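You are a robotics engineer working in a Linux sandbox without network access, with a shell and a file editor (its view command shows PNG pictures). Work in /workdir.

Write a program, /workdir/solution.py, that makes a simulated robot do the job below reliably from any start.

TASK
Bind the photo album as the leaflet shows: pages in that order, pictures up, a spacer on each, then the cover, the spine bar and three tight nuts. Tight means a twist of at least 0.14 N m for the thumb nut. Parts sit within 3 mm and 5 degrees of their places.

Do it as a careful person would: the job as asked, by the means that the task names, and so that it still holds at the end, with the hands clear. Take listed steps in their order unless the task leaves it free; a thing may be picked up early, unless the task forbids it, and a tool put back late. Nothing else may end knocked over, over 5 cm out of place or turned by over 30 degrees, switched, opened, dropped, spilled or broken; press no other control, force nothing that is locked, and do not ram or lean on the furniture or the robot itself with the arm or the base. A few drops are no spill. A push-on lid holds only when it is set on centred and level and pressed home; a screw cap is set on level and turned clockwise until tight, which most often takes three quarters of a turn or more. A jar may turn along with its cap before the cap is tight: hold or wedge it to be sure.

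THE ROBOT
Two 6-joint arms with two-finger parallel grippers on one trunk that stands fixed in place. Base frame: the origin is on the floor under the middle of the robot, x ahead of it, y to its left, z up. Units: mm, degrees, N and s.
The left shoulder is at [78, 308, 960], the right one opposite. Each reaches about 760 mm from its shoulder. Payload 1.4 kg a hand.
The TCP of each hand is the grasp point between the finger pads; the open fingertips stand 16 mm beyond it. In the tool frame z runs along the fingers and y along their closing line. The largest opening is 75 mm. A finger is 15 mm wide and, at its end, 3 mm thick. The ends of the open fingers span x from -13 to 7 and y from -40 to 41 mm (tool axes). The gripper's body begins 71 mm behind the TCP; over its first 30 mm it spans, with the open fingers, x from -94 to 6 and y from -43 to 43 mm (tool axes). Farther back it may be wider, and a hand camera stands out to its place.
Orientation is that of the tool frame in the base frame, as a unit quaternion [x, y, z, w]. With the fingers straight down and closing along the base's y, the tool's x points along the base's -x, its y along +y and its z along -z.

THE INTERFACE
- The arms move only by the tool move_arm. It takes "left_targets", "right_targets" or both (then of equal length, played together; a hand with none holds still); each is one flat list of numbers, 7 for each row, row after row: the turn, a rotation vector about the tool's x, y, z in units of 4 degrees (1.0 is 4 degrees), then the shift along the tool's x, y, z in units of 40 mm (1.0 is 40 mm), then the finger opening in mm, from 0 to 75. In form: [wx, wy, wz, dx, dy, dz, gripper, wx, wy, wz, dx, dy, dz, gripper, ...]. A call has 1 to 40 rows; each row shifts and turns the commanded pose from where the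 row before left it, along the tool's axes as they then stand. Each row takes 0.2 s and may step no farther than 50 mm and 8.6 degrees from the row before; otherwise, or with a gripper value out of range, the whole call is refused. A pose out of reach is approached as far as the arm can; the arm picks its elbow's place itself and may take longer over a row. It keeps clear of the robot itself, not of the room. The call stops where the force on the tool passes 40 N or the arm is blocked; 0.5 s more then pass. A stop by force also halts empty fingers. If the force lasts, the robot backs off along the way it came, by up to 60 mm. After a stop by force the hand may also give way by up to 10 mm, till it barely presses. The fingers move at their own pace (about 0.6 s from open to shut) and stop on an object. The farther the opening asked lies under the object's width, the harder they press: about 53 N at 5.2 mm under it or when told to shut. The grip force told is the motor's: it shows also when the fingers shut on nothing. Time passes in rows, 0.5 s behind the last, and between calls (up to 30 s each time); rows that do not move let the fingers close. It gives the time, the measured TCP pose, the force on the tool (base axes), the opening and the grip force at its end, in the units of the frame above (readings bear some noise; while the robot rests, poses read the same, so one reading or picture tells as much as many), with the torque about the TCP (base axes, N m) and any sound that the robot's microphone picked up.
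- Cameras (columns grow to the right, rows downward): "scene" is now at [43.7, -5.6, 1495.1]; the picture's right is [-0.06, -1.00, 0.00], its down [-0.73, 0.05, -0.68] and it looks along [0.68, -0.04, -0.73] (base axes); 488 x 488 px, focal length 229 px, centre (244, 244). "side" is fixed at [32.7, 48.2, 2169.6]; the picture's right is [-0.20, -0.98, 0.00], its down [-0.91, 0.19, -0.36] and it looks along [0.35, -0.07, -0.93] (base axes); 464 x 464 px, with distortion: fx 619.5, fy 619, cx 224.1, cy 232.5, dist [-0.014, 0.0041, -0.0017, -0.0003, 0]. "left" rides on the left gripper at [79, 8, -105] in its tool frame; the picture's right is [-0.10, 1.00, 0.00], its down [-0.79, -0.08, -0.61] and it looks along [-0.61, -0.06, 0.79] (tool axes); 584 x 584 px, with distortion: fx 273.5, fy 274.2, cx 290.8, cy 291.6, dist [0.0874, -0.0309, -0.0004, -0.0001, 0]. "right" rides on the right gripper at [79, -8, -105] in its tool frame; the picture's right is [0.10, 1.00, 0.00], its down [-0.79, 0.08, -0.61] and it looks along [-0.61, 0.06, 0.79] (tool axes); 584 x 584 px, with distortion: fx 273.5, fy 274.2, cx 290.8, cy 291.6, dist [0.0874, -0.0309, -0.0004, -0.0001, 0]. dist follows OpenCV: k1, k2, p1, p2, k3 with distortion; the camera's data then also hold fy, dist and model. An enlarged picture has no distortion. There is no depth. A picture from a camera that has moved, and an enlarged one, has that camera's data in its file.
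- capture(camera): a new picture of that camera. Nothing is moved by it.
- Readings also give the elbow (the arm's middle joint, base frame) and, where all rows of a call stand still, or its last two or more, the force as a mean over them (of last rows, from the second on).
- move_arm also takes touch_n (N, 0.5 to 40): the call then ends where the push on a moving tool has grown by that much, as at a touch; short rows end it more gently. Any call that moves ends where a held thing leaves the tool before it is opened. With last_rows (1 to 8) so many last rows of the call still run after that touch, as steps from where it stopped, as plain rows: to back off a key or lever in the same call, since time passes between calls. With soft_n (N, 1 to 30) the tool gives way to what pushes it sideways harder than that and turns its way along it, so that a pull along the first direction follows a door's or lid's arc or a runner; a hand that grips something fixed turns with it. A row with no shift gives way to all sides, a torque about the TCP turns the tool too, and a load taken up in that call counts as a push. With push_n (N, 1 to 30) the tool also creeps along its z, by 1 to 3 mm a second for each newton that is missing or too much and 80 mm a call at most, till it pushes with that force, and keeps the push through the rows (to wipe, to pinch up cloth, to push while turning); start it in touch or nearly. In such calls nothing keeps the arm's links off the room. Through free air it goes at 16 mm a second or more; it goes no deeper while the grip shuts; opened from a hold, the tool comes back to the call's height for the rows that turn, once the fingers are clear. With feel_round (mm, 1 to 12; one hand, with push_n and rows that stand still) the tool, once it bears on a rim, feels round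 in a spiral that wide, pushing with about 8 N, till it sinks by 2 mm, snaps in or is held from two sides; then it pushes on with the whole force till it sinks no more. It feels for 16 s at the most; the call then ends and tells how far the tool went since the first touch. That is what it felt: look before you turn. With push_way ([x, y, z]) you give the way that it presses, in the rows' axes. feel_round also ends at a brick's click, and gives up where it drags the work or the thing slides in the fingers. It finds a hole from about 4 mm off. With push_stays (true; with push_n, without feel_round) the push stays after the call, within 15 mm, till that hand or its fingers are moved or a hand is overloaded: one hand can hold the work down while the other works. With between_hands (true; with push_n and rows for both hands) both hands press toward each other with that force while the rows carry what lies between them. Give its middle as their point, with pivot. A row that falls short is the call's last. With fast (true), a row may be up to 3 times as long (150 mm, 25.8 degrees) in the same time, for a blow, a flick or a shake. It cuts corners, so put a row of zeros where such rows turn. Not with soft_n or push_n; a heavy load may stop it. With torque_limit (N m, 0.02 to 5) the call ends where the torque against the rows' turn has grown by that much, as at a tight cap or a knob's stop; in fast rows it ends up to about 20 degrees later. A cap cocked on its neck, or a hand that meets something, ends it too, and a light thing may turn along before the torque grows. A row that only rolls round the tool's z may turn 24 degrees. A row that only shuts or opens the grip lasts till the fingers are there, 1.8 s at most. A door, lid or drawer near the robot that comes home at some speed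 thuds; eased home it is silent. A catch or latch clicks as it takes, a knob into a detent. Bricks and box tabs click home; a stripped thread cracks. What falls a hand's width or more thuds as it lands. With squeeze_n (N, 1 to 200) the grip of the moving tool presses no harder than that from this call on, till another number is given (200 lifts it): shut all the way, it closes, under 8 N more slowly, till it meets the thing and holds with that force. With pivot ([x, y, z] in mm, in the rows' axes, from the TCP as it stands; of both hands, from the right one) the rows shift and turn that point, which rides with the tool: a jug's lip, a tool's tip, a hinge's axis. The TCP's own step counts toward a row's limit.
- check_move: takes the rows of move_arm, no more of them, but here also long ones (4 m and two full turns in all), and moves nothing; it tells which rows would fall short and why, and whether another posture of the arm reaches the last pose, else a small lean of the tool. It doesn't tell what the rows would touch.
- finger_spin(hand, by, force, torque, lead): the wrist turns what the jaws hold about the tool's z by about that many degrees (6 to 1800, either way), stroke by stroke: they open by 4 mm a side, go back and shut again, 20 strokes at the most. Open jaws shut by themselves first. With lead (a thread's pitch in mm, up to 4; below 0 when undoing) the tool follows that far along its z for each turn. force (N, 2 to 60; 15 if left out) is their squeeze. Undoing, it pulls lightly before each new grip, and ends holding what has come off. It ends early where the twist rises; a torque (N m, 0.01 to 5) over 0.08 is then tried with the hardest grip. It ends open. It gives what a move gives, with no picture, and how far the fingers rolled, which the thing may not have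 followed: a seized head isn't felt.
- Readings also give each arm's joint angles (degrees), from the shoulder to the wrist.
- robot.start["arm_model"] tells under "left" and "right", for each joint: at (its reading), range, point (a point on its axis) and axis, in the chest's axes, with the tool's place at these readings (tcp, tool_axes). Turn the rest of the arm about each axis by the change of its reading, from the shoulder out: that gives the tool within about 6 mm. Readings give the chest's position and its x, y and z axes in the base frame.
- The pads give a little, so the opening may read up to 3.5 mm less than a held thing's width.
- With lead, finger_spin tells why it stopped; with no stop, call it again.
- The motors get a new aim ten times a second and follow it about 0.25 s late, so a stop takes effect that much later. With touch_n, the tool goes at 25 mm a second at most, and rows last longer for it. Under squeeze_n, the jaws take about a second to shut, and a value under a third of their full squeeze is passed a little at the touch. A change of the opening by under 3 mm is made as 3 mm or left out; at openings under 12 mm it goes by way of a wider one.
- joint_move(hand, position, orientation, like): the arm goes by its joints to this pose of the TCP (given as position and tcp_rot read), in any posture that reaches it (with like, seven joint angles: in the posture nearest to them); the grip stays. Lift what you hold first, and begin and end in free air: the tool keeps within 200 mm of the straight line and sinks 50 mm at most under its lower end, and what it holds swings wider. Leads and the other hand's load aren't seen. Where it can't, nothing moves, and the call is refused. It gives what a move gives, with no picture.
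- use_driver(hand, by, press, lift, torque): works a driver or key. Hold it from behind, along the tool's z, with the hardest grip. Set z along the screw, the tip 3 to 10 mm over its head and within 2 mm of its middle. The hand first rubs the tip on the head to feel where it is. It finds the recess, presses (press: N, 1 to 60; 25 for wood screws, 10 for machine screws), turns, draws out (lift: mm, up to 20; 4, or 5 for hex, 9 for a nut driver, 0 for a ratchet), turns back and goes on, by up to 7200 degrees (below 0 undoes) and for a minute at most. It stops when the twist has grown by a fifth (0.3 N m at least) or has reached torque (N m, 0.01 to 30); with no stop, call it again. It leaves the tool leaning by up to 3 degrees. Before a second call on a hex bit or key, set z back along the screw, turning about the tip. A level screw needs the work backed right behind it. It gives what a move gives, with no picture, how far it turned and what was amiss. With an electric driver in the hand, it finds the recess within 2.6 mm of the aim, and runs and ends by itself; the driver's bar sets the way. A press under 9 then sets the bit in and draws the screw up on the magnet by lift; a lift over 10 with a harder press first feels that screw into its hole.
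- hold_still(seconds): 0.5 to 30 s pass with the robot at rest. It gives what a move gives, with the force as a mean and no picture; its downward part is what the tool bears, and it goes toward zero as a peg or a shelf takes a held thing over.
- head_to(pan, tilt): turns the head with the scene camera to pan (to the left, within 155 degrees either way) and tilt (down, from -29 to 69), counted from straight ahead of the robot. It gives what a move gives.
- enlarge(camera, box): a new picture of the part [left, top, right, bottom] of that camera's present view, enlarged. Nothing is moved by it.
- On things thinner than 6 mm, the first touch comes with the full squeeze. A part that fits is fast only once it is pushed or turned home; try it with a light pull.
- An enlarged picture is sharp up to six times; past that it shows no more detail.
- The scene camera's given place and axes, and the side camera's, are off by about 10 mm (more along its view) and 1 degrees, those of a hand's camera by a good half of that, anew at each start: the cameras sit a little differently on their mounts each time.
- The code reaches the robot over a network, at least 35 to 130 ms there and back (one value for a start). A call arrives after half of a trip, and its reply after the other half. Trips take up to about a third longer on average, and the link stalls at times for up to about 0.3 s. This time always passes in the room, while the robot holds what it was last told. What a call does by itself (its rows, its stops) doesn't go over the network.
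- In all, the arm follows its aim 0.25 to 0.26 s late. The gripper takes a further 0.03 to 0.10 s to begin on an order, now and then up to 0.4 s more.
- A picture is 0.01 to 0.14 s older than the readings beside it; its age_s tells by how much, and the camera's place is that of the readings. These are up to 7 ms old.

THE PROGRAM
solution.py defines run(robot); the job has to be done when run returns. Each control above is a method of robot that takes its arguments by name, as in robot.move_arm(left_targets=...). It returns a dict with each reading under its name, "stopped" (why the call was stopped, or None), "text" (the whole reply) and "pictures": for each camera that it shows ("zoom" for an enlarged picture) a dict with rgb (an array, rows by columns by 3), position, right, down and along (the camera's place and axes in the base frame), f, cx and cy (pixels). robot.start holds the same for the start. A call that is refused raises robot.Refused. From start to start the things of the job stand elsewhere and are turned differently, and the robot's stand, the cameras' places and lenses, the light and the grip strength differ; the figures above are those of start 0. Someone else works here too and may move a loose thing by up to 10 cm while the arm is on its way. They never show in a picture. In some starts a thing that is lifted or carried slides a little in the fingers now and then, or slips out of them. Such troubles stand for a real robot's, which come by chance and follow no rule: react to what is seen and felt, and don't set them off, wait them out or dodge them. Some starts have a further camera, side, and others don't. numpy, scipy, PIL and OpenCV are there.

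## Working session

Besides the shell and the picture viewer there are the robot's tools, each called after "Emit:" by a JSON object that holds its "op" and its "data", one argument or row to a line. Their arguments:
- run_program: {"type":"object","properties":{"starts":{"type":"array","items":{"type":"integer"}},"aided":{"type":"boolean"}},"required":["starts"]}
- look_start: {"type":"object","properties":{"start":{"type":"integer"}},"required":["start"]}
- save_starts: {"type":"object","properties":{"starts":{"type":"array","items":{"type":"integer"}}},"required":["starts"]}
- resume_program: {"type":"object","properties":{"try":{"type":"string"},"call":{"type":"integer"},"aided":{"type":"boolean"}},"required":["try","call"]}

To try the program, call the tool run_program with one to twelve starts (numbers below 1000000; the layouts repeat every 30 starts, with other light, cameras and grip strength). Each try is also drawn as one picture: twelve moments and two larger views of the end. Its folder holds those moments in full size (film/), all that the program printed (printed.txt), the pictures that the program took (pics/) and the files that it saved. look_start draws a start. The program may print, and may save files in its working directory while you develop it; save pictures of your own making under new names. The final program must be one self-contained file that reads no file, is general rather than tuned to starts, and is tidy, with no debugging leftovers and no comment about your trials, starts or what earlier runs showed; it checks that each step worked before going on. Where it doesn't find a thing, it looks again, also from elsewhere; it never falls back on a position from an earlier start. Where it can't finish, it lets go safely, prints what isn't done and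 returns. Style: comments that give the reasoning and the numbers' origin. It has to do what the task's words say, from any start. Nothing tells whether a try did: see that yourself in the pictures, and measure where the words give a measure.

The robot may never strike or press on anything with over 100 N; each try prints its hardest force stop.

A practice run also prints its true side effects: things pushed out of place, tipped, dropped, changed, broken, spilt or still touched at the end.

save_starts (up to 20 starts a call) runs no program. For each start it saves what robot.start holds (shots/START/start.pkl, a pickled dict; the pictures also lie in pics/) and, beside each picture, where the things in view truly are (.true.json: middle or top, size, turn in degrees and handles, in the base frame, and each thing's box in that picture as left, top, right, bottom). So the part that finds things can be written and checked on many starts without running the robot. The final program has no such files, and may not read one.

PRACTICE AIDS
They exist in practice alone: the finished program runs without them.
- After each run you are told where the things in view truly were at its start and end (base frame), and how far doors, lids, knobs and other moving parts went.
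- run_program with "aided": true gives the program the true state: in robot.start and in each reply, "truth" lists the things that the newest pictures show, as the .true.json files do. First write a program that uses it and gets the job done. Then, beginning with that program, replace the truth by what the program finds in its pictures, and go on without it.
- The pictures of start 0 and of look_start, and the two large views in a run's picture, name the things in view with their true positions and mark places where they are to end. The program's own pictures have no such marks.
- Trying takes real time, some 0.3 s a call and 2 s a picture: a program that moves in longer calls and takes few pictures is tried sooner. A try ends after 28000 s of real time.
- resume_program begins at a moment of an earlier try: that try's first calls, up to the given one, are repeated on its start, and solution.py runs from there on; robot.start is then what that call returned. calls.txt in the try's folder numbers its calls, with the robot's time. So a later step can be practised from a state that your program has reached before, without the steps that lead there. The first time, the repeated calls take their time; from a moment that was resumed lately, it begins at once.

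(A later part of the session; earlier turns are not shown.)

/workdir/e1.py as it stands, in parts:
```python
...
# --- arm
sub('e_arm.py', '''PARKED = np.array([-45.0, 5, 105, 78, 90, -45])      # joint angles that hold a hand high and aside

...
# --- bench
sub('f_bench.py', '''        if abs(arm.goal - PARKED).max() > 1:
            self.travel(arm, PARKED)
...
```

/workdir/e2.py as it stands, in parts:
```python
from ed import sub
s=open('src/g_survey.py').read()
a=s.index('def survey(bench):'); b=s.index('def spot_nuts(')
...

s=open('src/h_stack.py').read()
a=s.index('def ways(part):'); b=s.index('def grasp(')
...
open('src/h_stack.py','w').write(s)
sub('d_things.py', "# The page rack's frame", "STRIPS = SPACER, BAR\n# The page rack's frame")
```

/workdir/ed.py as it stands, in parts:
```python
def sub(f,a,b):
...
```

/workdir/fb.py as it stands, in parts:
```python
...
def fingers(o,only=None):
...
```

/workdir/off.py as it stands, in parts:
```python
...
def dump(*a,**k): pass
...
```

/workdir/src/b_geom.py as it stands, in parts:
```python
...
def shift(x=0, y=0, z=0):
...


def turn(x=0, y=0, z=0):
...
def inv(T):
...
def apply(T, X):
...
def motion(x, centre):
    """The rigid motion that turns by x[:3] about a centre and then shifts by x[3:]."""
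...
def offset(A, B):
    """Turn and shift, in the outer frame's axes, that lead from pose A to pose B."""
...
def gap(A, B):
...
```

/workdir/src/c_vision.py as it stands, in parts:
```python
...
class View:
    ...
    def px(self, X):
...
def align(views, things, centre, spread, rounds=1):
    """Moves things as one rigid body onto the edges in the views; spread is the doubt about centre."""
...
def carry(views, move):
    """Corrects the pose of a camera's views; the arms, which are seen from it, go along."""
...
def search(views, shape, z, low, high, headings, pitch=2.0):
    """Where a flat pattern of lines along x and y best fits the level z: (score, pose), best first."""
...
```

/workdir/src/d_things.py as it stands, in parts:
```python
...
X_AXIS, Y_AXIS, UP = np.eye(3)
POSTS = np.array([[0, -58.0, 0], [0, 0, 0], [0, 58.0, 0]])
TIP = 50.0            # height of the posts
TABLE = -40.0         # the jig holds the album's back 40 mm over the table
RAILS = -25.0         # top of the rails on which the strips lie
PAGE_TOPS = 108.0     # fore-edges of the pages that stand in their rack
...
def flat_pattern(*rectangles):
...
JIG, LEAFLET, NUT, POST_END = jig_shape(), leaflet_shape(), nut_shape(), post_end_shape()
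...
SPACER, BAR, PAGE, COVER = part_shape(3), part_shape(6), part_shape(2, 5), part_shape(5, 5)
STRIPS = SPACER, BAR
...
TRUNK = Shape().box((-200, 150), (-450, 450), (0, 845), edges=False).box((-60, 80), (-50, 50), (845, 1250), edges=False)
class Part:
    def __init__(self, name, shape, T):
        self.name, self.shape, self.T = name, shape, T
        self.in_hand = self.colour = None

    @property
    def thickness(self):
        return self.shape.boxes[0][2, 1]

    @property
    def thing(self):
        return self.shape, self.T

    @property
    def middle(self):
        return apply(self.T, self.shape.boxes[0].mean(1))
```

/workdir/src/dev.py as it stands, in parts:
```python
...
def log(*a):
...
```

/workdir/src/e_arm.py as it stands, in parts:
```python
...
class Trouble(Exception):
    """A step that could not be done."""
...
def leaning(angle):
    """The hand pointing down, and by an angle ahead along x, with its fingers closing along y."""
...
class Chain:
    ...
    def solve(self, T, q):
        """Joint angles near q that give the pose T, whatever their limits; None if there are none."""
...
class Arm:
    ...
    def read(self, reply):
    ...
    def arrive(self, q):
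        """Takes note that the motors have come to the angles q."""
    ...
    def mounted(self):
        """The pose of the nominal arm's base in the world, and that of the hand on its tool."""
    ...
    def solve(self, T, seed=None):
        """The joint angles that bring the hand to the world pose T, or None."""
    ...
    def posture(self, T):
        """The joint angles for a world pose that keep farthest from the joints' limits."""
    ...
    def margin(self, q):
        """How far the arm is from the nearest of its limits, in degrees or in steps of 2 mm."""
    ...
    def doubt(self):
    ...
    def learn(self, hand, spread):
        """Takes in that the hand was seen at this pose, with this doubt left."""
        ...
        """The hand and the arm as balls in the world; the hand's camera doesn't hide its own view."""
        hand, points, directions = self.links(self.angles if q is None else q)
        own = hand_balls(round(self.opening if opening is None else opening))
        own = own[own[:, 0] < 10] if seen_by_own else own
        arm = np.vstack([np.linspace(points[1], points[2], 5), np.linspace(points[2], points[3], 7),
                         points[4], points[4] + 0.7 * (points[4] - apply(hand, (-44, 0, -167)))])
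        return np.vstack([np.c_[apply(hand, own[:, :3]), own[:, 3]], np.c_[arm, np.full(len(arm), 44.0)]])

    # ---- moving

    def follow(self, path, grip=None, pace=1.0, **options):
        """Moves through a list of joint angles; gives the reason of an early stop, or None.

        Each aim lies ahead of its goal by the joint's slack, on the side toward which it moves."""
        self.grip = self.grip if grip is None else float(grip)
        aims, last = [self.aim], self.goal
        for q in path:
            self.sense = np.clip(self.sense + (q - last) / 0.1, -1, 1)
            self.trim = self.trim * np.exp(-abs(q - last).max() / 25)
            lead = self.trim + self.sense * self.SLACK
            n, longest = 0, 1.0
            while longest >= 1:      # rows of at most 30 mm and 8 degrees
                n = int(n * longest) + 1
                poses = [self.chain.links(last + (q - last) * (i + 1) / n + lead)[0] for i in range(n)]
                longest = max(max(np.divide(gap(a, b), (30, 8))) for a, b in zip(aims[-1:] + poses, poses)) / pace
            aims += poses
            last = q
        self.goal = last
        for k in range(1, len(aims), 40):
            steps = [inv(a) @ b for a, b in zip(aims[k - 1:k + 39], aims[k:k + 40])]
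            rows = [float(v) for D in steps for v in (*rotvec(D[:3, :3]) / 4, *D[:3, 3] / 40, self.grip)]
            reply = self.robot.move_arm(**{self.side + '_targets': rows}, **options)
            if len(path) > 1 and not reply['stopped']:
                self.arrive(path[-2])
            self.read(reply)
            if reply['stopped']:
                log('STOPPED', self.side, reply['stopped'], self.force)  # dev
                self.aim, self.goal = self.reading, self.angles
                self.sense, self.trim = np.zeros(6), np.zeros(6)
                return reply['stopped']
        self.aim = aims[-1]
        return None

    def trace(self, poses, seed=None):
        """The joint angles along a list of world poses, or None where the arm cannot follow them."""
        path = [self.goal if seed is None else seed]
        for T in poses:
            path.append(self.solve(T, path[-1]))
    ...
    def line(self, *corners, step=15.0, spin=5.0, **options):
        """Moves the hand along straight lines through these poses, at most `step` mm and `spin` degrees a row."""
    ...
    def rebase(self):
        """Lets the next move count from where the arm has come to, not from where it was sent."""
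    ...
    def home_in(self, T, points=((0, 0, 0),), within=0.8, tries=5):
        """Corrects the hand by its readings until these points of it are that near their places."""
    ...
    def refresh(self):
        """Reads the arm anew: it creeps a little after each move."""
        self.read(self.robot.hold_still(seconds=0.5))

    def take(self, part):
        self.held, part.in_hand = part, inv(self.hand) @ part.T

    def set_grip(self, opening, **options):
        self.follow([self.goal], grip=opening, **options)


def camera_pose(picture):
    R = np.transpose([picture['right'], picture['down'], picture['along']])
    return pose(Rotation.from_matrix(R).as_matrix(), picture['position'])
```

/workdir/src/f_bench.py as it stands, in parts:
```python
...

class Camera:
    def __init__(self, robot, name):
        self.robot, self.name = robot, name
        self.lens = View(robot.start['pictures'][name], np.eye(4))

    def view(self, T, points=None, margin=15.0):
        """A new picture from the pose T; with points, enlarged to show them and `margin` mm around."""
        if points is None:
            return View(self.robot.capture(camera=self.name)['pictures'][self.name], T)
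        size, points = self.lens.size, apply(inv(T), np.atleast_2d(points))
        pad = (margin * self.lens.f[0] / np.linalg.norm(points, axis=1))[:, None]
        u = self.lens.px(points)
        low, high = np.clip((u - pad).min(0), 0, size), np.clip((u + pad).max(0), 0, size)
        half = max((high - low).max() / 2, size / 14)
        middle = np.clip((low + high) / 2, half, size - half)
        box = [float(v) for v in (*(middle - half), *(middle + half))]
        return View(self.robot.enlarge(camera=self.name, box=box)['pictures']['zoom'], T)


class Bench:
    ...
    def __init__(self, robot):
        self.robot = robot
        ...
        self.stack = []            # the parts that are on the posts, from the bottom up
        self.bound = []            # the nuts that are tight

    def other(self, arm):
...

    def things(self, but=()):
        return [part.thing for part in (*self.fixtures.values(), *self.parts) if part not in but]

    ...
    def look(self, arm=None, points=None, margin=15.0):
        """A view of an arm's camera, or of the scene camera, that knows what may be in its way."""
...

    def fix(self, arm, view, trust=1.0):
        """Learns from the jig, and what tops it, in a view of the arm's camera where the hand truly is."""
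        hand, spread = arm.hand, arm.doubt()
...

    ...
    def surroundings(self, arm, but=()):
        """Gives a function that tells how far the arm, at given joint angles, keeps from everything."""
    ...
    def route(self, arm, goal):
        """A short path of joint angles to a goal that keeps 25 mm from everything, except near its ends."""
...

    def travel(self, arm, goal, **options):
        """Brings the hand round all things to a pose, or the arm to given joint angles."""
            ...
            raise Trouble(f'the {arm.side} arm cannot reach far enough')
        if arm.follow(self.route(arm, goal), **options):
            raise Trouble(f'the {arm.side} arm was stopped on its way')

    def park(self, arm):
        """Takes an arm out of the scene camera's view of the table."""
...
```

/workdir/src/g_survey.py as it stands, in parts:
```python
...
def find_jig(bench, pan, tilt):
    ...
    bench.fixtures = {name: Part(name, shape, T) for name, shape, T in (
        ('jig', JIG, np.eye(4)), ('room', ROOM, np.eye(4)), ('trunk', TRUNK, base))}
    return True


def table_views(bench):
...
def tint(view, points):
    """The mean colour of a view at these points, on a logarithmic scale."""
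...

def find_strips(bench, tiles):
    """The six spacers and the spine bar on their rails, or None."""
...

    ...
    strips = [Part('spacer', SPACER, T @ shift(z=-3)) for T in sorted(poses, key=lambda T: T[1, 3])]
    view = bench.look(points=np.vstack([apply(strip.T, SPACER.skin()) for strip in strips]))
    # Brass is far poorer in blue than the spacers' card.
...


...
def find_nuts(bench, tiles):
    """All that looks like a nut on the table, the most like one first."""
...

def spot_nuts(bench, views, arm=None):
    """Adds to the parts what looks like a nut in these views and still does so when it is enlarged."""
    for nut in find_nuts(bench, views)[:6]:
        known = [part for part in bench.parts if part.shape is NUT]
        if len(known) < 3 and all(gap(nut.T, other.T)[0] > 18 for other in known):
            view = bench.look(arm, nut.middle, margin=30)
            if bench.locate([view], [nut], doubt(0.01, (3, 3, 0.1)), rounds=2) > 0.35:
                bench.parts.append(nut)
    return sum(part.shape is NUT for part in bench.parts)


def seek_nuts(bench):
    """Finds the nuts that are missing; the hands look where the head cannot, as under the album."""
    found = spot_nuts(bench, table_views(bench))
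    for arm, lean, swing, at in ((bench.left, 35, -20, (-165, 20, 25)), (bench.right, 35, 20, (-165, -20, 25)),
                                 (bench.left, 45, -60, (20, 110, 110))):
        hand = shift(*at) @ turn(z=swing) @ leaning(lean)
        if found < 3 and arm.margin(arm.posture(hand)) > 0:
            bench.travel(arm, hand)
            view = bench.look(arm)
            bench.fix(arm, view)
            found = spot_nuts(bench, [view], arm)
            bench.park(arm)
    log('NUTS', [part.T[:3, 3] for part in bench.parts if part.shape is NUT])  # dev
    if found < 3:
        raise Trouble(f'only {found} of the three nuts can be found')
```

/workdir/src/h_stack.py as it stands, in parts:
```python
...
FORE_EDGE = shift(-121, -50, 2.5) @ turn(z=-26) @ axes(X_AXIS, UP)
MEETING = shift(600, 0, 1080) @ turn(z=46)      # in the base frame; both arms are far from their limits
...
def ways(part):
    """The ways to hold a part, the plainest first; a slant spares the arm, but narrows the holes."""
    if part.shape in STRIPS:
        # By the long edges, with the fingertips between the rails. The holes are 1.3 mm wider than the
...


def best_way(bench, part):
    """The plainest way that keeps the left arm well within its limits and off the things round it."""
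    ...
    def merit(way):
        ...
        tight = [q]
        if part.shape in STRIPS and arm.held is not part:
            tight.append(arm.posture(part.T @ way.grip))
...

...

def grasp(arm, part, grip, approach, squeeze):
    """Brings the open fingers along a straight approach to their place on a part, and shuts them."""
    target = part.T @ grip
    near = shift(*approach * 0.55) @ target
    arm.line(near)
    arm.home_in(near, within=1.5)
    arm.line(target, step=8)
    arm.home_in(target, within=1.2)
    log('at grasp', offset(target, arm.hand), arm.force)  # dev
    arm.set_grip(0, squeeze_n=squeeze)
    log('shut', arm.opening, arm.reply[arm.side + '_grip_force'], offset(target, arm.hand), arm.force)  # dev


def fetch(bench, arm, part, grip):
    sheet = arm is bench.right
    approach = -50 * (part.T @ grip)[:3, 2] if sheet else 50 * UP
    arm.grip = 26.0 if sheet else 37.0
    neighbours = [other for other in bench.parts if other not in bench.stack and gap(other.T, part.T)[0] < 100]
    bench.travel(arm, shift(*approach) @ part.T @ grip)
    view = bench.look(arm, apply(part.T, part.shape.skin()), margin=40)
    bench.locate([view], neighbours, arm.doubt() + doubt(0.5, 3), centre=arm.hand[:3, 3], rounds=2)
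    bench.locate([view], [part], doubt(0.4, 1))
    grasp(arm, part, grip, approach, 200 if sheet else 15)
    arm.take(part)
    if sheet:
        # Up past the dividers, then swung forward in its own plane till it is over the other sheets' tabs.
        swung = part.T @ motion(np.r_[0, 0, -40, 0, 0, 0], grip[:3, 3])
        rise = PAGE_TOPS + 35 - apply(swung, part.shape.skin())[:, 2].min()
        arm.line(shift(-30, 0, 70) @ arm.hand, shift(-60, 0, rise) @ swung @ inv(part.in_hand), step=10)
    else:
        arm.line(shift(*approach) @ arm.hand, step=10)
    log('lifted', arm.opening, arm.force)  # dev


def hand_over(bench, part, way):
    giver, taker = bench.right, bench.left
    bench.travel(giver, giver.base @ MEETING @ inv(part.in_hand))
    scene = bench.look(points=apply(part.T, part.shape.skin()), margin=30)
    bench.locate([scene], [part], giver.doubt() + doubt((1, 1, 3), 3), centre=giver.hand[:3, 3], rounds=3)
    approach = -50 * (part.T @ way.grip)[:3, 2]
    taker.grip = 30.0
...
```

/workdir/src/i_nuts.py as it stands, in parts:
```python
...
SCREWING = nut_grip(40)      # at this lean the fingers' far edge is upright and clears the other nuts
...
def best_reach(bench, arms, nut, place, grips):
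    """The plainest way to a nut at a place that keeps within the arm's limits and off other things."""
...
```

```bash
cd /workdir && cat > e3.py <<'EOF'
from ed import sub
# ---------------- things
sub('d_things.py', '''        self.name, self.shape, self.T = name, shape, T
        self.in_hand = self.colour = None
''', '''        self.name, self.shape, self.T = name, shape, T
        self.home = T                                      # where it was found
        self.in_hand = self.colour = self.way = None
        self.turns = 0.0                                   # how far a nut has been screwed on

    @property
    def width(self):
        """Its size between the fingers."""
        return 19.6 if self.shape is NUT else 22.0 if self.shape in STRIPS else 5.0
''')
sub('d_things.py', '''    @property
    def middle(self):''', '''    @property
    def skin(self):
        return apply(self.T, self.shape.skin())

    @property
    def middle(self):''')
# ---------------- arm
sub('e_arm.py', '''            reply = self.robot.move_arm(**{self.side + '_targets': rows}, **options)
            if len(path) > 1 and not reply['stopped']:
                self.arrive(path[-2])
            self.read(reply)
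            if reply['stopped']:
                log('STOPPED', self.side, reply['stopped'], self.force)  # dev
                self.aim, self.goal = self.reading, self.angles
                self.sense, self.trim = np.zeros(6), np.zeros(6)
                return reply['stopped']
        self.aim = aims[-1]
        return None
''', '''            reply = self.robot.move_arm(**{self.side + '_targets': rows}, **options)
            if len(path) > 1 and not reply['stopped']:
                self.arrive(path[-2])
            self.read(reply)
            self.aim = aims[-1]
            if reply['stopped']:
                log('STOPPED', self.side, reply['stopped'], self.force, self.opening)  # dev
                self.aim, self.goal = self.reading, self.angles
                self.sense, self.trim = np.zeros(6), np.zeros(6)
                self.refresh()
                if 'torque' not in reply['stopped']:
                    raise Trouble(f'the {self.side} arm was stopped')
                return True
        self.check_load()
        return False
''')
sub('e_arm.py', '''"""Moves through a list of joint angles; gives the reason of an early stop, or None.''', '''"""Moves through a list of joint angles; tells whether a limit on the torque ended the move.''')
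sub('e_arm.py', '''        self.read(self.robot.hold_still(seconds=0.5))

    def take(self, part):
        self.held, part.in_hand = part, inv(self.hand) @ part.T

    def set_grip(self, opening, **options):
        self.follow([self.goal], grip=opening, **options)
''', '''        self.read(self.robot.hold_still(seconds=0.5))
        self.check_load()

    # ---- holding

    def grips(self, part):
        """Whether the fingers have stopped at the part's width; the pads give by up to 3.5 mm."""
        return -3.5 < self.opening - part.width < 1.2

    def check_load(self):
        if self.held and self.opening < self.held.width - 3.5:
            part, self.held = self.held, None
            raise Trouble(f'the {part.name} has slipped from the {self.side} hand')

    def take(self, part):
        self.held, part.in_hand = part, inv(self.hand) @ part.T

    def shut(self, squeeze):
        self.follow([self.goal], grip=0, squeeze_n=squeeze)

    def open(self, opening):
        self.held = None
        self.follow([self.goal], grip=opening)
''')
sub('e_arm.py', "def follow(self, path, grip=None, pace=1.0, **options):", "def follow(self, path, grip=None, **options):")
sub('e_arm.py', "for a, b in zip(aims[-1:] + poses, poses)) / pace", "for a, b in zip(aims[-1:] + poses, poses))")
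# ---------------- bench
sub('f_bench.py', '''        self.bound = []            # the nuts that are tight
''', '''        self.mounted = {}          # the nuts that are on the posts, by the post's number
        self.marks = {}            # the things by which a hand's camera tells where it is
''')
s=open('src/f_bench.py').read()
a=s.index('    def fix(self'); b=s.index('    # ---- moving')
s=s[:a]+'''    def fix(self, arm, view, trust=1.0, slack=0.0):
        """Learns from the marks in a view of the arm's camera where the hand truly is; tells whether it could."""
        hand, spread, marks = arm.hand, arm.doubt() + slack, list(self.marks.values())
        view.screens = self.things(but=marks)
        fit = align([view], [mark.thing for mark in marks], hand[:3, 3], spread, rounds=1 + (spread[3, 3] > 2) + (spread[0, 0] > 1))
        log('  fix', arm.side, round(fit.quality, 2), offset(hand, inv(fit.move) @ hand), np.diag(fit.spread) ** .5)  # dev
        dump('fix', view, [(m.shape, fit.move @ m.T) for m in marks])  # dev
        if fit.quality > 0.4:
            arm.learn(inv(fit.move) @ hand, fit.spread / trust ** 2)
            carry([view], arm.hand @ inv(hand))
        view.screens = self.things()
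        return fit.quality > 0.4

    def locate(self, views, parts, spread, centre=None, rounds=1, loose=False):
        """Corrects the poses of parts, as one rigid body, if the views show them; gives the fit's quality.

        A loose part may have slid or been shifted: unless it fits well, it is sought four times as far off too."""
        for view in views:
            view.screens = self.things(but=parts)
        things = [part.thing for part in parts]
        centre = np.mean([part.middle for part in parts], 0) if centre is None else centre
        fit = align(views, things, centre, spread, rounds)
        if loose and fit.quality < 0.65:
            farther = align(views, things, centre, 16 * spread, rounds + 2)
            if farther.quality > fit.quality + 0.1: log('  FARTHER', fit.quality, farther.quality)  # dev
            fit = farther if farther.quality > fit.quality + 0.1 else fit
        log('  locate', parts[0].name, np.array(fit.qualities), offset(shift(*centre), fit.move @ shift(*centre)), np.diag(fit.spread) ** .5)  # dev
        for view in views: dump('loc', view, [(p.shape, fit.move @ p.T) for p in parts])  # dev
        if fit.quality > SEEN:
            for part in parts:
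                part.T = fit.move @ part.T
            for arm in self.arms:
                if arm.held in parts:
                    arm.take(arm.held)
        return fit.quality

'''+s[b:]
open('src/f_bench.py','w').write(s)
sub('f_bench.py', '''class Camera:''', '''SEEN = 0.3      # a fit to a thing that is there finds more than this share of its edges, and chance less


class Camera:''')
sub('f_bench.py', '''    def travel(self, arm, goal, **options):''', '''    def travel(self, arm, goal):''')
sub('f_bench.py', '''        if arm.follow(self.route(arm, goal), **options):
            raise Trouble(f'the {arm.side} arm was stopped on its way')
''', '''        arm.follow(self.route(arm, goal))
''')
sub('f_bench.py', '''    def things(self, but=()):''', '''    @property
    def loose_nuts(self):
        return [part for part in self.parts if part.shape is NUT and part not in self.mounted.values()]

    def things(self, but=()):''')
# ---------------- survey
sub('g_survey.py', '''('trunk', TRUNK, base))}
''', '''('trunk', TRUNK, base))}
    bench.marks = {'jig': bench.fixtures['jig']}
''')
s=open('src/g_survey.py').read()
a=s.index('def find_strips('); b=s.index("    view = bench.look(points=np.vstack([apply(strip.T")
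s=s[:a]+'''def strip_poses(tiles, levels, low, high, headings):
    """The poses of the upper faces of all that looks like a strip on these levels, the most like one first."""
    def pierced(T):      # the gaps between the strips have their outline too, but no holes
        view = max(tiles, key=lambda view: -abs(view.px(T[:3, 3]) - view.size / 2).max())
        holes = apply(T, POSTS)
        return np.linalg.norm(tint(view, holes) - tint(view, np.vstack([holes + d * T[:3, 1] for d in (-8, 8)])))

    pattern, poses = flat_pattern(((-11, 11), (-85, 85))), []
    found = [item for z in levels for item in search(tiles, pattern, z, low, high, headings)[:30]]
    for _, T in sorted(found, key=lambda item: -item[0] * min(pierced(item[1]), 0.5)):
        if all(gap(T, other)[0] > 30 for other in poses):
            poses.append(T)
    return poses


def find_strips(bench, tiles):
    """The six spacers and the spine bar on their rails, or None."""
    poses = strip_poses(tiles, [RAILS + 3], (-300, 100), (150, 650), np.arange(-120, -59, 2.0))[:7]
    strips = [Part('spacer', SPACER, T @ shift(z=-3)) for T in sorted(poses, key=lambda T: T[1, 3])]
'''+s[b:]
s=s.replace("np.vstack([apply(strip.T, SPACER.skin()) for strip in strips])","np.vstack([strip.skin for strip in strips])")
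a=s.index('def spot_nuts(')
s=s[:a]+'''def spot_nuts(bench, views, arm=None):
    """Adds to the parts what looks like a nut in these views and still does so when it is enlarged."""
    for nut in find_nuts(bench, views)[:6]:
        known = [part for part in bench.parts if part.shape is NUT]
        if len(known) < 3 and all(gap(nut.T, other.T)[0] > 18 for other in known):
            view = bench.look(arm, nut.middle, margin=30)
            if bench.locate([view], [nut], doubt(0.01, (3, 3, 0.1)), rounds=2) > 0.35:
                bench.parts.append(nut)
    return sum(part.shape is NUT for part in bench.parts)


def seek_nuts(bench):
    """Finds the loose nuts anew; the hands look where the head cannot, as under the album."""
    bench.parts = [part for part in bench.parts if part not in bench.loose_nuts]
    found = spot_nuts(bench, table_views(bench))
    for arm, lean, swing, at in ((bench.left, 35, -20, (-165, 20, 25)), (bench.right, 35, 20, (-165, -20, 25)),
                                 (bench.left, 45, -60, (20, 110, 110))):
        hand = shift(*at) @ turn(z=swing) @ leaning(lean)
        if found < 3 and arm.margin(arm.posture(hand)) > 0:
            bench.travel(arm, hand)
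            view = bench.look(arm)
            bench.fix(arm, view)
            found = spot_nuts(bench, [view], arm)
            bench.park(arm)
    log('NUTS', [part.T[:3, 3] for part in bench.parts if part.shape is NUT])  # dev
    if found < 3:
        raise Trouble(f'only {found} of the three nuts can be found')


def seek_part(bench, part):
    """Finds a part anew: a sheet in its slot, a strip anywhere on the rails or on the table."""
    poses = [part.home]
    if part.shape in STRIPS:
        others = [other for other in bench.parts if other.shape in STRIPS and other is not part]
        found = strip_poses(table_views(bench), np.add((RAILS, TABLE), part.thickness), (-334, -600), (200, 650), np.arange(-180, 0, 2.0))
        poses = [T @ shift(z=-part.thickness) for T in found if all(gap(T, other.T)[0] > 20 for other in others)][:5]
    for part.T in poses:
        view = bench.look(points=part.skin, margin=30)
        if bench.locate([view], [part], doubt((0.5, 0.5, 1.5), (3, 3, 0.5)), rounds=2) > 0.55:
            return
    part.T = part.home
    raise Trouble(f'the {part.name} cannot be found where a hand could take it')

'''
open('src/g_survey.py','w').write(s)

# ---------------- stack
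s=open('src/h_stack.py').read()
a=s.index('def grasp(')
s=s[:a]+'''def grasp(arm, part, grip, approach, squeeze):
    """Brings the open fingers along a straight approach to their place on a part, and shuts them."""
    target = part.T @ grip
    target = shift(z=max(TABLE - apply(target, (4, 0, 16))[2], 0)) @ target      # the fingertips stay over the table
    near = shift(*approach * 0.55) @ target
    arm.line(near)
    arm.home_in(near, within=1.5)
    arm.line(target, step=8)
    arm.home_in(target, within=1.2)
    log('at grasp', offset(target, arm.hand), arm.force)  # dev
    arm.shut(squeeze)
    log('shut', arm.opening, arm.reply[arm.side + '_grip_force'], offset(target, arm.hand), arm.force)  # dev
    if not arm.grips(part):
        raise Trouble(f'the {arm.side} hand has missed the {part.name}')


def fetch(bench, arm, part, grip):
    """Takes a sheet out of the rack, or a strip off the rails."""
    sheet = part.shape not in STRIPS
    approach = -50 * (part.T @ grip)[:3, 2] if sheet else 50 * UP
    arm.grip = 26.0 if sheet else 37.0      # well clear of the part and of its neighbours
    neighbours = [other for other in bench.parts if other not in bench.stack and gap(other.T, part.T)[0] < 100]
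    bench.travel(arm, shift(*approach) @ part.T @ grip)
    view = bench.look(arm, part.skin, margin=40)
    bench.locate([view], neighbours, arm.doubt() + doubt(0.5, 3), centre=arm.hand[:3, 3], rounds=2)
    if bench.locate([view], [part], doubt(0.4, 1), loose=True) < (0.22 if sheet else 0.45):
        raise Trouble(f'the {part.name} is not where it was')
    # A sheet hangs far out of the fingers and needs their full grip; a strip of card would buckle under it.
    grasp(arm, part, grip, approach, 200 if sheet else 15)
    arm.take(part)
    if sheet:
        # Up past the dividers, then swung forward in its own plane till it is over the other sheets' tabs.
        swung = part.T @ motion(np.r_[0, 0, -40, 0, 0, 0], grip[:3, 3])
        rise = PAGE_TOPS + 35 - apply(swung, part.shape.skin())[:, 2].min()
        arm.line(shift(-30, 0, 70) @ arm.hand, shift(-60, 0, rise) @ swung @ inv(part.in_hand), step=10)
    else:
        arm.line(shift(*approach) @ arm.hand, step=10)
    log('lifted', arm.opening, arm.force)  # dev


def hand_over(bench, part):
    """Passes a sheet from the right hand to the left one, each finding it in a picture first."""
    giver, taker, grip = bench.right, bench.left, part.way.grip
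    bench.travel(giver, giver.base @ MEETING @ inv(part.in_hand))
    scene = bench.look(points=part.skin, margin=30)
    bench.locate([scene], [part], giver.doubt() + doubt((1, 1, 3), 3), centre=giver.hand[:3, 3], rounds=3, loose=True)
    approach = -50 * (part.T @ grip)[:3, 2]
    taker.grip = 30.0
    bench.travel(taker, shift(*approach) @ part.T @ grip)
    giver.refresh()
    own = bench.look(taker, part.skin, margin=10)
    if bench.locate([own], [part], taker.doubt() + doubt(0.4, 2), centre=taker.hand[:3, 3], rounds=2, loose=True) < SEEN:
        raise Trouble(f'the left camera does not make out the {part.name}')
    grasp(taker, part, grip, approach, 200)
    giver.open(30)
    taker.refresh()
    taker.take(part)
    giver.line(giver.hand @ shift(z=-50))
    bench.park(giver)


def measure(bench, arm, spread):
    """Measures the held part against the jig, with the hand's camera and the head's at once."""
    part = arm.held
    own = bench.look(arm, np.vstack([JIG.skin(), part.skin]), margin=5)
    bench.fix(arm, own)
    scene = bench.look(points=part.skin, margin=25)
    if bench.locate([own, scene], [part], spread, centre=arm.hand[:3, 3], rounds=2, loose=True) < SEEN:
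        raise Trouble(f'the {part.name} cannot be made out in the hand')


def on_posts(part):
    """Whether all three holes are round posts, below their chamfers."""
    holes = apply(part.T, POSTS)
    return 0 < holes[:, 2].max() + 5 < TIP + 2.5 and cdist(holes[:, :2], POSTS[:, :2]).min(1).max() < 3.5


def work_in(arm, part):
    """Bears lightly on the posts' tips and steers the holes over them until all three have sunk in.

    The arm gives about 4 mm to a newton, so an aim 5 mm too deep is a light push, under which the
    part still slides on the tips. The aim wanders a little, as the measurement may be 0.5 mm off."""
    push = np.zeros(6)
    arm.rebase()
    for k in range(16):
        heights = apply(part.T, POSTS)[:, 2]
        log('   in', k, offset(part.way.at(heights.min()), part.T), heights, arm.force)  # dev
        if heights.max() < TIP - 4:
            return
        place = part.way.at(min(heights.min(), TIP) - 5)
        wander = 0.25 * np.sqrt(k) * np.array([0, 0, 0, np.cos(2.4 * k), np.sin(2.4 * k), 0])
        if k:
            push += (offset(part.T, place) + wander) * (0, 0, 0.7, 0.9, 0.9, 0)
            push = np.clip(push, -8, 8) * (1, 1, 0.9, 1, 1, 1)
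        arm.line(motion(push, place[:3, 3]) @ place @ inv(part.in_hand), step=20)


def thread(bench, part):
    """Brings the part in the left hand down over the posts and lets it go."""
    arm, way = bench.left, part.way

    def hand(height):
        return way.at(height) @ inv(part.in_hand)

    def report(tag):  # dev
        log(tag, 'holes', (apply(part.T, POSTS) - apply(way.at(0), POSTS) * (1, 1, 0)).ravel(), 'F', arm.force, 'q', arm.q.round(), 'open', arm.opening)  # dev

    bench.travel(arm, hand(TIP + 28))
    measure(bench, arm, doubt(1.5, 3))
    report('high')  # dev
    for _ in range(3):
        # On a steady way down no joint turns back, so their friction keeps its sense.
        for height in (16, 8):
            arm.rebase()
            arm.line(hand(TIP + height), step=20)
        measure(bench, arm, doubt(0.4, 1))
        report('hover')  # dev
        if apply(part.T, POSTS)[:, 2].min() > TIP + 5:
            arm.rebase()
            arm.line(hand(TIP + 3), step=20)
        work_in(arm, part)
        measure(bench, arm, doubt(1, 2))
        report('seen')  # dev
        if on_posts(part):
            break
        arm.line(shift(z=20) @ arm.hand, hand(TIP + 25), step=6)
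    else:
        raise Trouble(f'the {part.name} does not go on the posts')
    # The part is let go as low as the fingers and the arm allow, and slides down the rest.
    clearance, height = bench.surroundings(arm, but=[part]), apply(part.T, POSTS)[:, 2].min()
    while height > bench.height + 4:
        q = arm.solve(hand(height - 2))
        if min(arm.margin(q), arm.margin(arm.solve(hand(height - 2) @ way.retreat))) < 2 or clearance(q, way.opening) < 2:
            break
        height -= 2
    arm.line(hand(height), step=7)
    report('low %d' % height)  # dev
    arm.open(way.opening)
    part.T = shift(z=bench.height)
    arm.line(arm.hand @ way.retreat, step=8)


def press_home(bench, part):
    """Pushes a part that hangs on the posts down, with the shut fingers between the posts on its high side."""
    spot = max(apply(part.T, POSTS[::2] / 2 + part.thickness * UP), key=lambda point: point[2])
    reach = best_reach(bench, bench.arms, part, spot, [SCREWING])
    if reach.merit < 0:
        raise Trouble(f'the {part.name} hangs on the posts')
    arm = reach.arm
    arm.grip = 0.0
    bench.travel(arm, reach.posture)
    bench.fix(arm, bench.look(arm, JIG.skin()))
    for height in (spot[2] + 10, bench.height - 12, spot[2] + 45):      # 12 mm too deep is a push of about 3 N
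        arm.line(shift(*spot[:2], height) @ turn(z=reach.angle) @ SCREWING, step=6)
    bench.park(arm)


def see_home(bench, part):
    """Makes sure that the part lies flat on the stack, and counts it to that."""
    for _ in range(3):
        part.T = shift(z=bench.height)
        view = bench.look(points=part.skin, margin=25)
        if bench.locate([view], [part], doubt((2, 2, 0.4), (0.4, 0.4, 4)), centre=part.T[:3, 3], rounds=2, loose=True) < 0.4:
            part.T = part.home
            raise Trouble(f'the {part.name} is not on the posts')
        log('placed', part.name, apply(part.T, POSTS)[:, 2] - bench.height)  # dev
        # From above, heights are measured within 4 mm; a part jams only with one end 10 mm high or more.
        if apply(part.T, POSTS)[:, 2].max() < bench.height + 6:
            part.T = shift(z=bench.height)
            return bench.stack.append(part)
        press_home(bench, part)
    raise Trouble(f'the {part.name} hangs on the posts')


def stack(bench, part, again):
    """Puts a part on the posts; after a mishap it goes on from wherever the part then is."""
    left, right = bench.arms
    if part not in (left.held, right.held) and not on_posts(part):
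        if again:
            seek_part(bench, part)
        part.way = best_way(bench, part)
        if part.shape in STRIPS:
            fetch(bench, left, part, part.way.grip)
        else:
            fetch(bench, right, part, FORE_EDGE)
    if right.held:
        hand_over(bench, part)
    if left.held:
        thread(bench, part)
    bench.park(left)
    see_home(bench, part)
    if part.shape is BAR:      # the album now hides the jig, and its own edges give way as it is clamped
        bench.marks = {k: Part('post', POST_END, shift(*post + bench.height * UP)) for k, post in enumerate(POSTS)}

'''
s=s.replace("if part.shape in STRIPS and arm.held is not part:","if part.shape in STRIPS:")
open('src/h_stack.py','w').write(s)
EOF
python e3.py && grep -n "set_grip\|bound" src/[a-j]_*.py; python st2.py 033 2>&1 | tail -30
```

```text
src/i_nuts.py:99:    arm.set_grip(ASTRIDE)
src/i_nuts.py:169:        arm.set_grip(28)
src/i_nuts.py:185:        arm.set_grip(0, squeeze_n=squeeze)
src/i_nuts.py:192:    loose = [part for part in bench.parts if part.shape is NUT and part not in bench.bound]
src/i_nuts.py:203:    bench.bound.append(nut)
page   fix2    30 q min [0.5 0.5] med [0.65 0.65] max|x| [0.06 0.15 0.12 0.82 0.57 0.36] rms [0.03 0.05 0.04 0.34 0.25 0.15]
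page   loc0    30 q min [0.41 0.41] med [0.48 0.48] max|x| [ 0.99  0.44  0.25 11.35  2.99  4.76] rms [0.47 0.22 0.11 3.39 1.37 1.7 ]
page   loc1    30 q min [0.34 0.34] med [0.47 0.47] max|x| [0.37 0.12 0.22 0.19 1.5  0.41] rms [0.1  0.04 0.06 0.07 0.55 0.16]
page   loc2    30 q min [0.67 0.67] med [0.76 0.76] max|x| [1.32 1.12 1.13 8.57 4.95 4.35] rms [0.6  0.47 0.42 4.05 2.13 1.72]
page   loc3    30 q min [0.43 0.43] med [0.66 0.66] max|x| [0.79 1.24 0.84 1.49 2.52 2.57] rms [0.28 0.36 0.21 0.69 1.43 1.25]
page   loc4    30 q min [0.39 0.52] med [0.55 0.69] max|x| [1.7  0.67 0.69 3.97 6.13 6.23] rms [0.53 0.29 0.23 1.37 2.09 2.34]
page   loc5    30 q min [0.38 0.58] med [0.57 0.71] max|x| [0.15 0.15 0.18 0.65 0.97 0.24] rms [0.06 0.05 0.08 0.29 0.34 0.09]
page   loc6    30 q min [0.36 0.6 ] med [0.52 0.73] max|x| [0.78 0.3  0.5  2.17 0.67 2.64] rms [0.16 0.11 0.12 0.73 0.26 0.78]
page   seated  30 q min [0.57 0.57] med [0.7 0.7] max|x| [0.69 2.24 0.51 0.27 0.99 1.63] rms [0.36 0.9  0.21 0.1  0.63 0.93]
page   shut    60 q min [ 4.1 49.6] med [ 4.3 57.4] max|x| [0. 0. 0. 0. 0. 0.] rms [0. 0. 0. 0. 0. 0.]
spacer fix0    27 q min [0.44 0.44] med [0.6 0.6] max|x| [0.31 0.3  0.15 2.98 1.16 5.46] rms [0.08 0.12 0.07 0.97 0.42 1.36]
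spacer fix1    25 q min [0.45 0.45] med [0.61 0.61] max|x| [0.07 0.09 0.14 0.82 0.85 0.4 ] rms [0.03 0.05 0.06 0.35 0.46 0.19]
spacer fix2    25 q min [0.52 0.52] med [0.62 0.62] max|x| [0.11 0.08 0.09 0.63 0.84 1.32] rms [0.03 0.03 0.03 0.28 0.34 0.3 ]
spacer loc0    30 q min [0.5 0.5] med [0.63 0.63] max|x| [1.09 0.38 0.15 4.13 1.41 2.61] rms [0.45 0.18 0.07 1.65 0.73 1.14]
spacer loc1    30 q min [0.63 0.63] med [0.76 0.76] max|x| [0.06 0.48 0.14 0.57 0.38 1.35] rms [0.02 0.17 0.05 0.33 0.09 0.39]
spacer loc2    27 q min [0.32 0.5 ] med [0.59 0.68] max|x| [1.82 1.27 1.42 3.26 3.63 1.94] rms [0.42 0.6  0.69 1.08 1.53 1.04]
spacer loc3    25 q min [0.5 0.6] med [0.63 0.69] max|x| [0.33 0.15 0.11 0.19 0.52 0.41] rms [0.1  0.09 0.06 0.08 0.26 0.21]
spacer loc4    25 q min [0.55 0.68] med [0.67 0.75] max|x| [0.79 0.7  0.15 0.29 0.65 0.63] rms [0.25 0.39 0.06 0.13 0.28 0.24]
spacer seated  23 q min [0.64 0.64] med [0.76 0.76] max|x| [0.67 0.97 0.12 0.1  0.44 1.79] rms [0.25 0.57 0.06 0.05 0.24 0.77]
spacer shut    30 q min [21.2  9.4] med [21.35 10.9 ] max|x| [0. 0. 0. 0. 0. 0.] rms [0. 0. 0. 0. 0. 0.]
spine  fix0    2 q min [0.36 0.36] med [0.47 0.47] max|x| [0.18 0.17 0.11 0.57 0.72 0.2 ] rms [0.13 0.14 0.1  0.42 0.64 0.17]
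spine  fix1    2 q min [0.28 0.28] med [0.45 0.45] max|x| [0.12 0.11 0.04 0.33 0.55 1.  ] rms [0.09 0.08 0.04 0.29 0.48 0.71]
spine  fix2    2 q min [0.4 0.4] med [0.51 0.51] max|x| [0.09 0.05 0.07 0.32 0.34 0.46] rms [0.09 0.04 0.05 0.26 0.3  0.39]
spine  loc0    2 q min [0.6 0.6] med [0.64 0.64] max|x| [0.38 0.26 0.09 2.85 1.38 1.84] rms [0.27 0.22 0.07 2.51 0.98 1.55]
spine  loc1    2 q min [0.68 0.68] med [0.7 0.7] max|x| [0.04 0.05 0.01 0.09 0.01 0.14] rms [0.03 0.04 0.01 0.09 0.01 0.11]
spine  loc2    2 q min [0.47 0.63] med [0.58 0.68] max|x| [0.26 2.79 0.63 0.48 0.9  1.28] rms [0.22 2.07 0.45 0.38 0.81 1.03]
spine  loc3    2 q min [0.61 0.6 ] med [0.65 0.64] max|x| [0.06 0.18 0.16 0.36 0.77 0.84] rms [0.05 0.14 0.12 0.26 0.56 0.61]
spine  loc4    2 q min [0.62 0.65] med [0.69 0.69] max|x| [0.27 0.74 0.06 0.1  0.17 0.37] rms [0.27 0.67 0.05 0.09 0.17 0.26]
spine  seated  2 q min [0.72 0.72] med [0.74 0.74] max|x| [0.53 0.16 0.04 0.02 0.03 1.65] rms [0.52 0.12 0.04 0.02 0.02 1.36]
spine  shut    2 q min [21.9 12.5] med [21.95 12.6 ] max|x| [0. 0. 0. 0. 0. 0.] rms [0. 0. 0. 0. 0. 0.]
```

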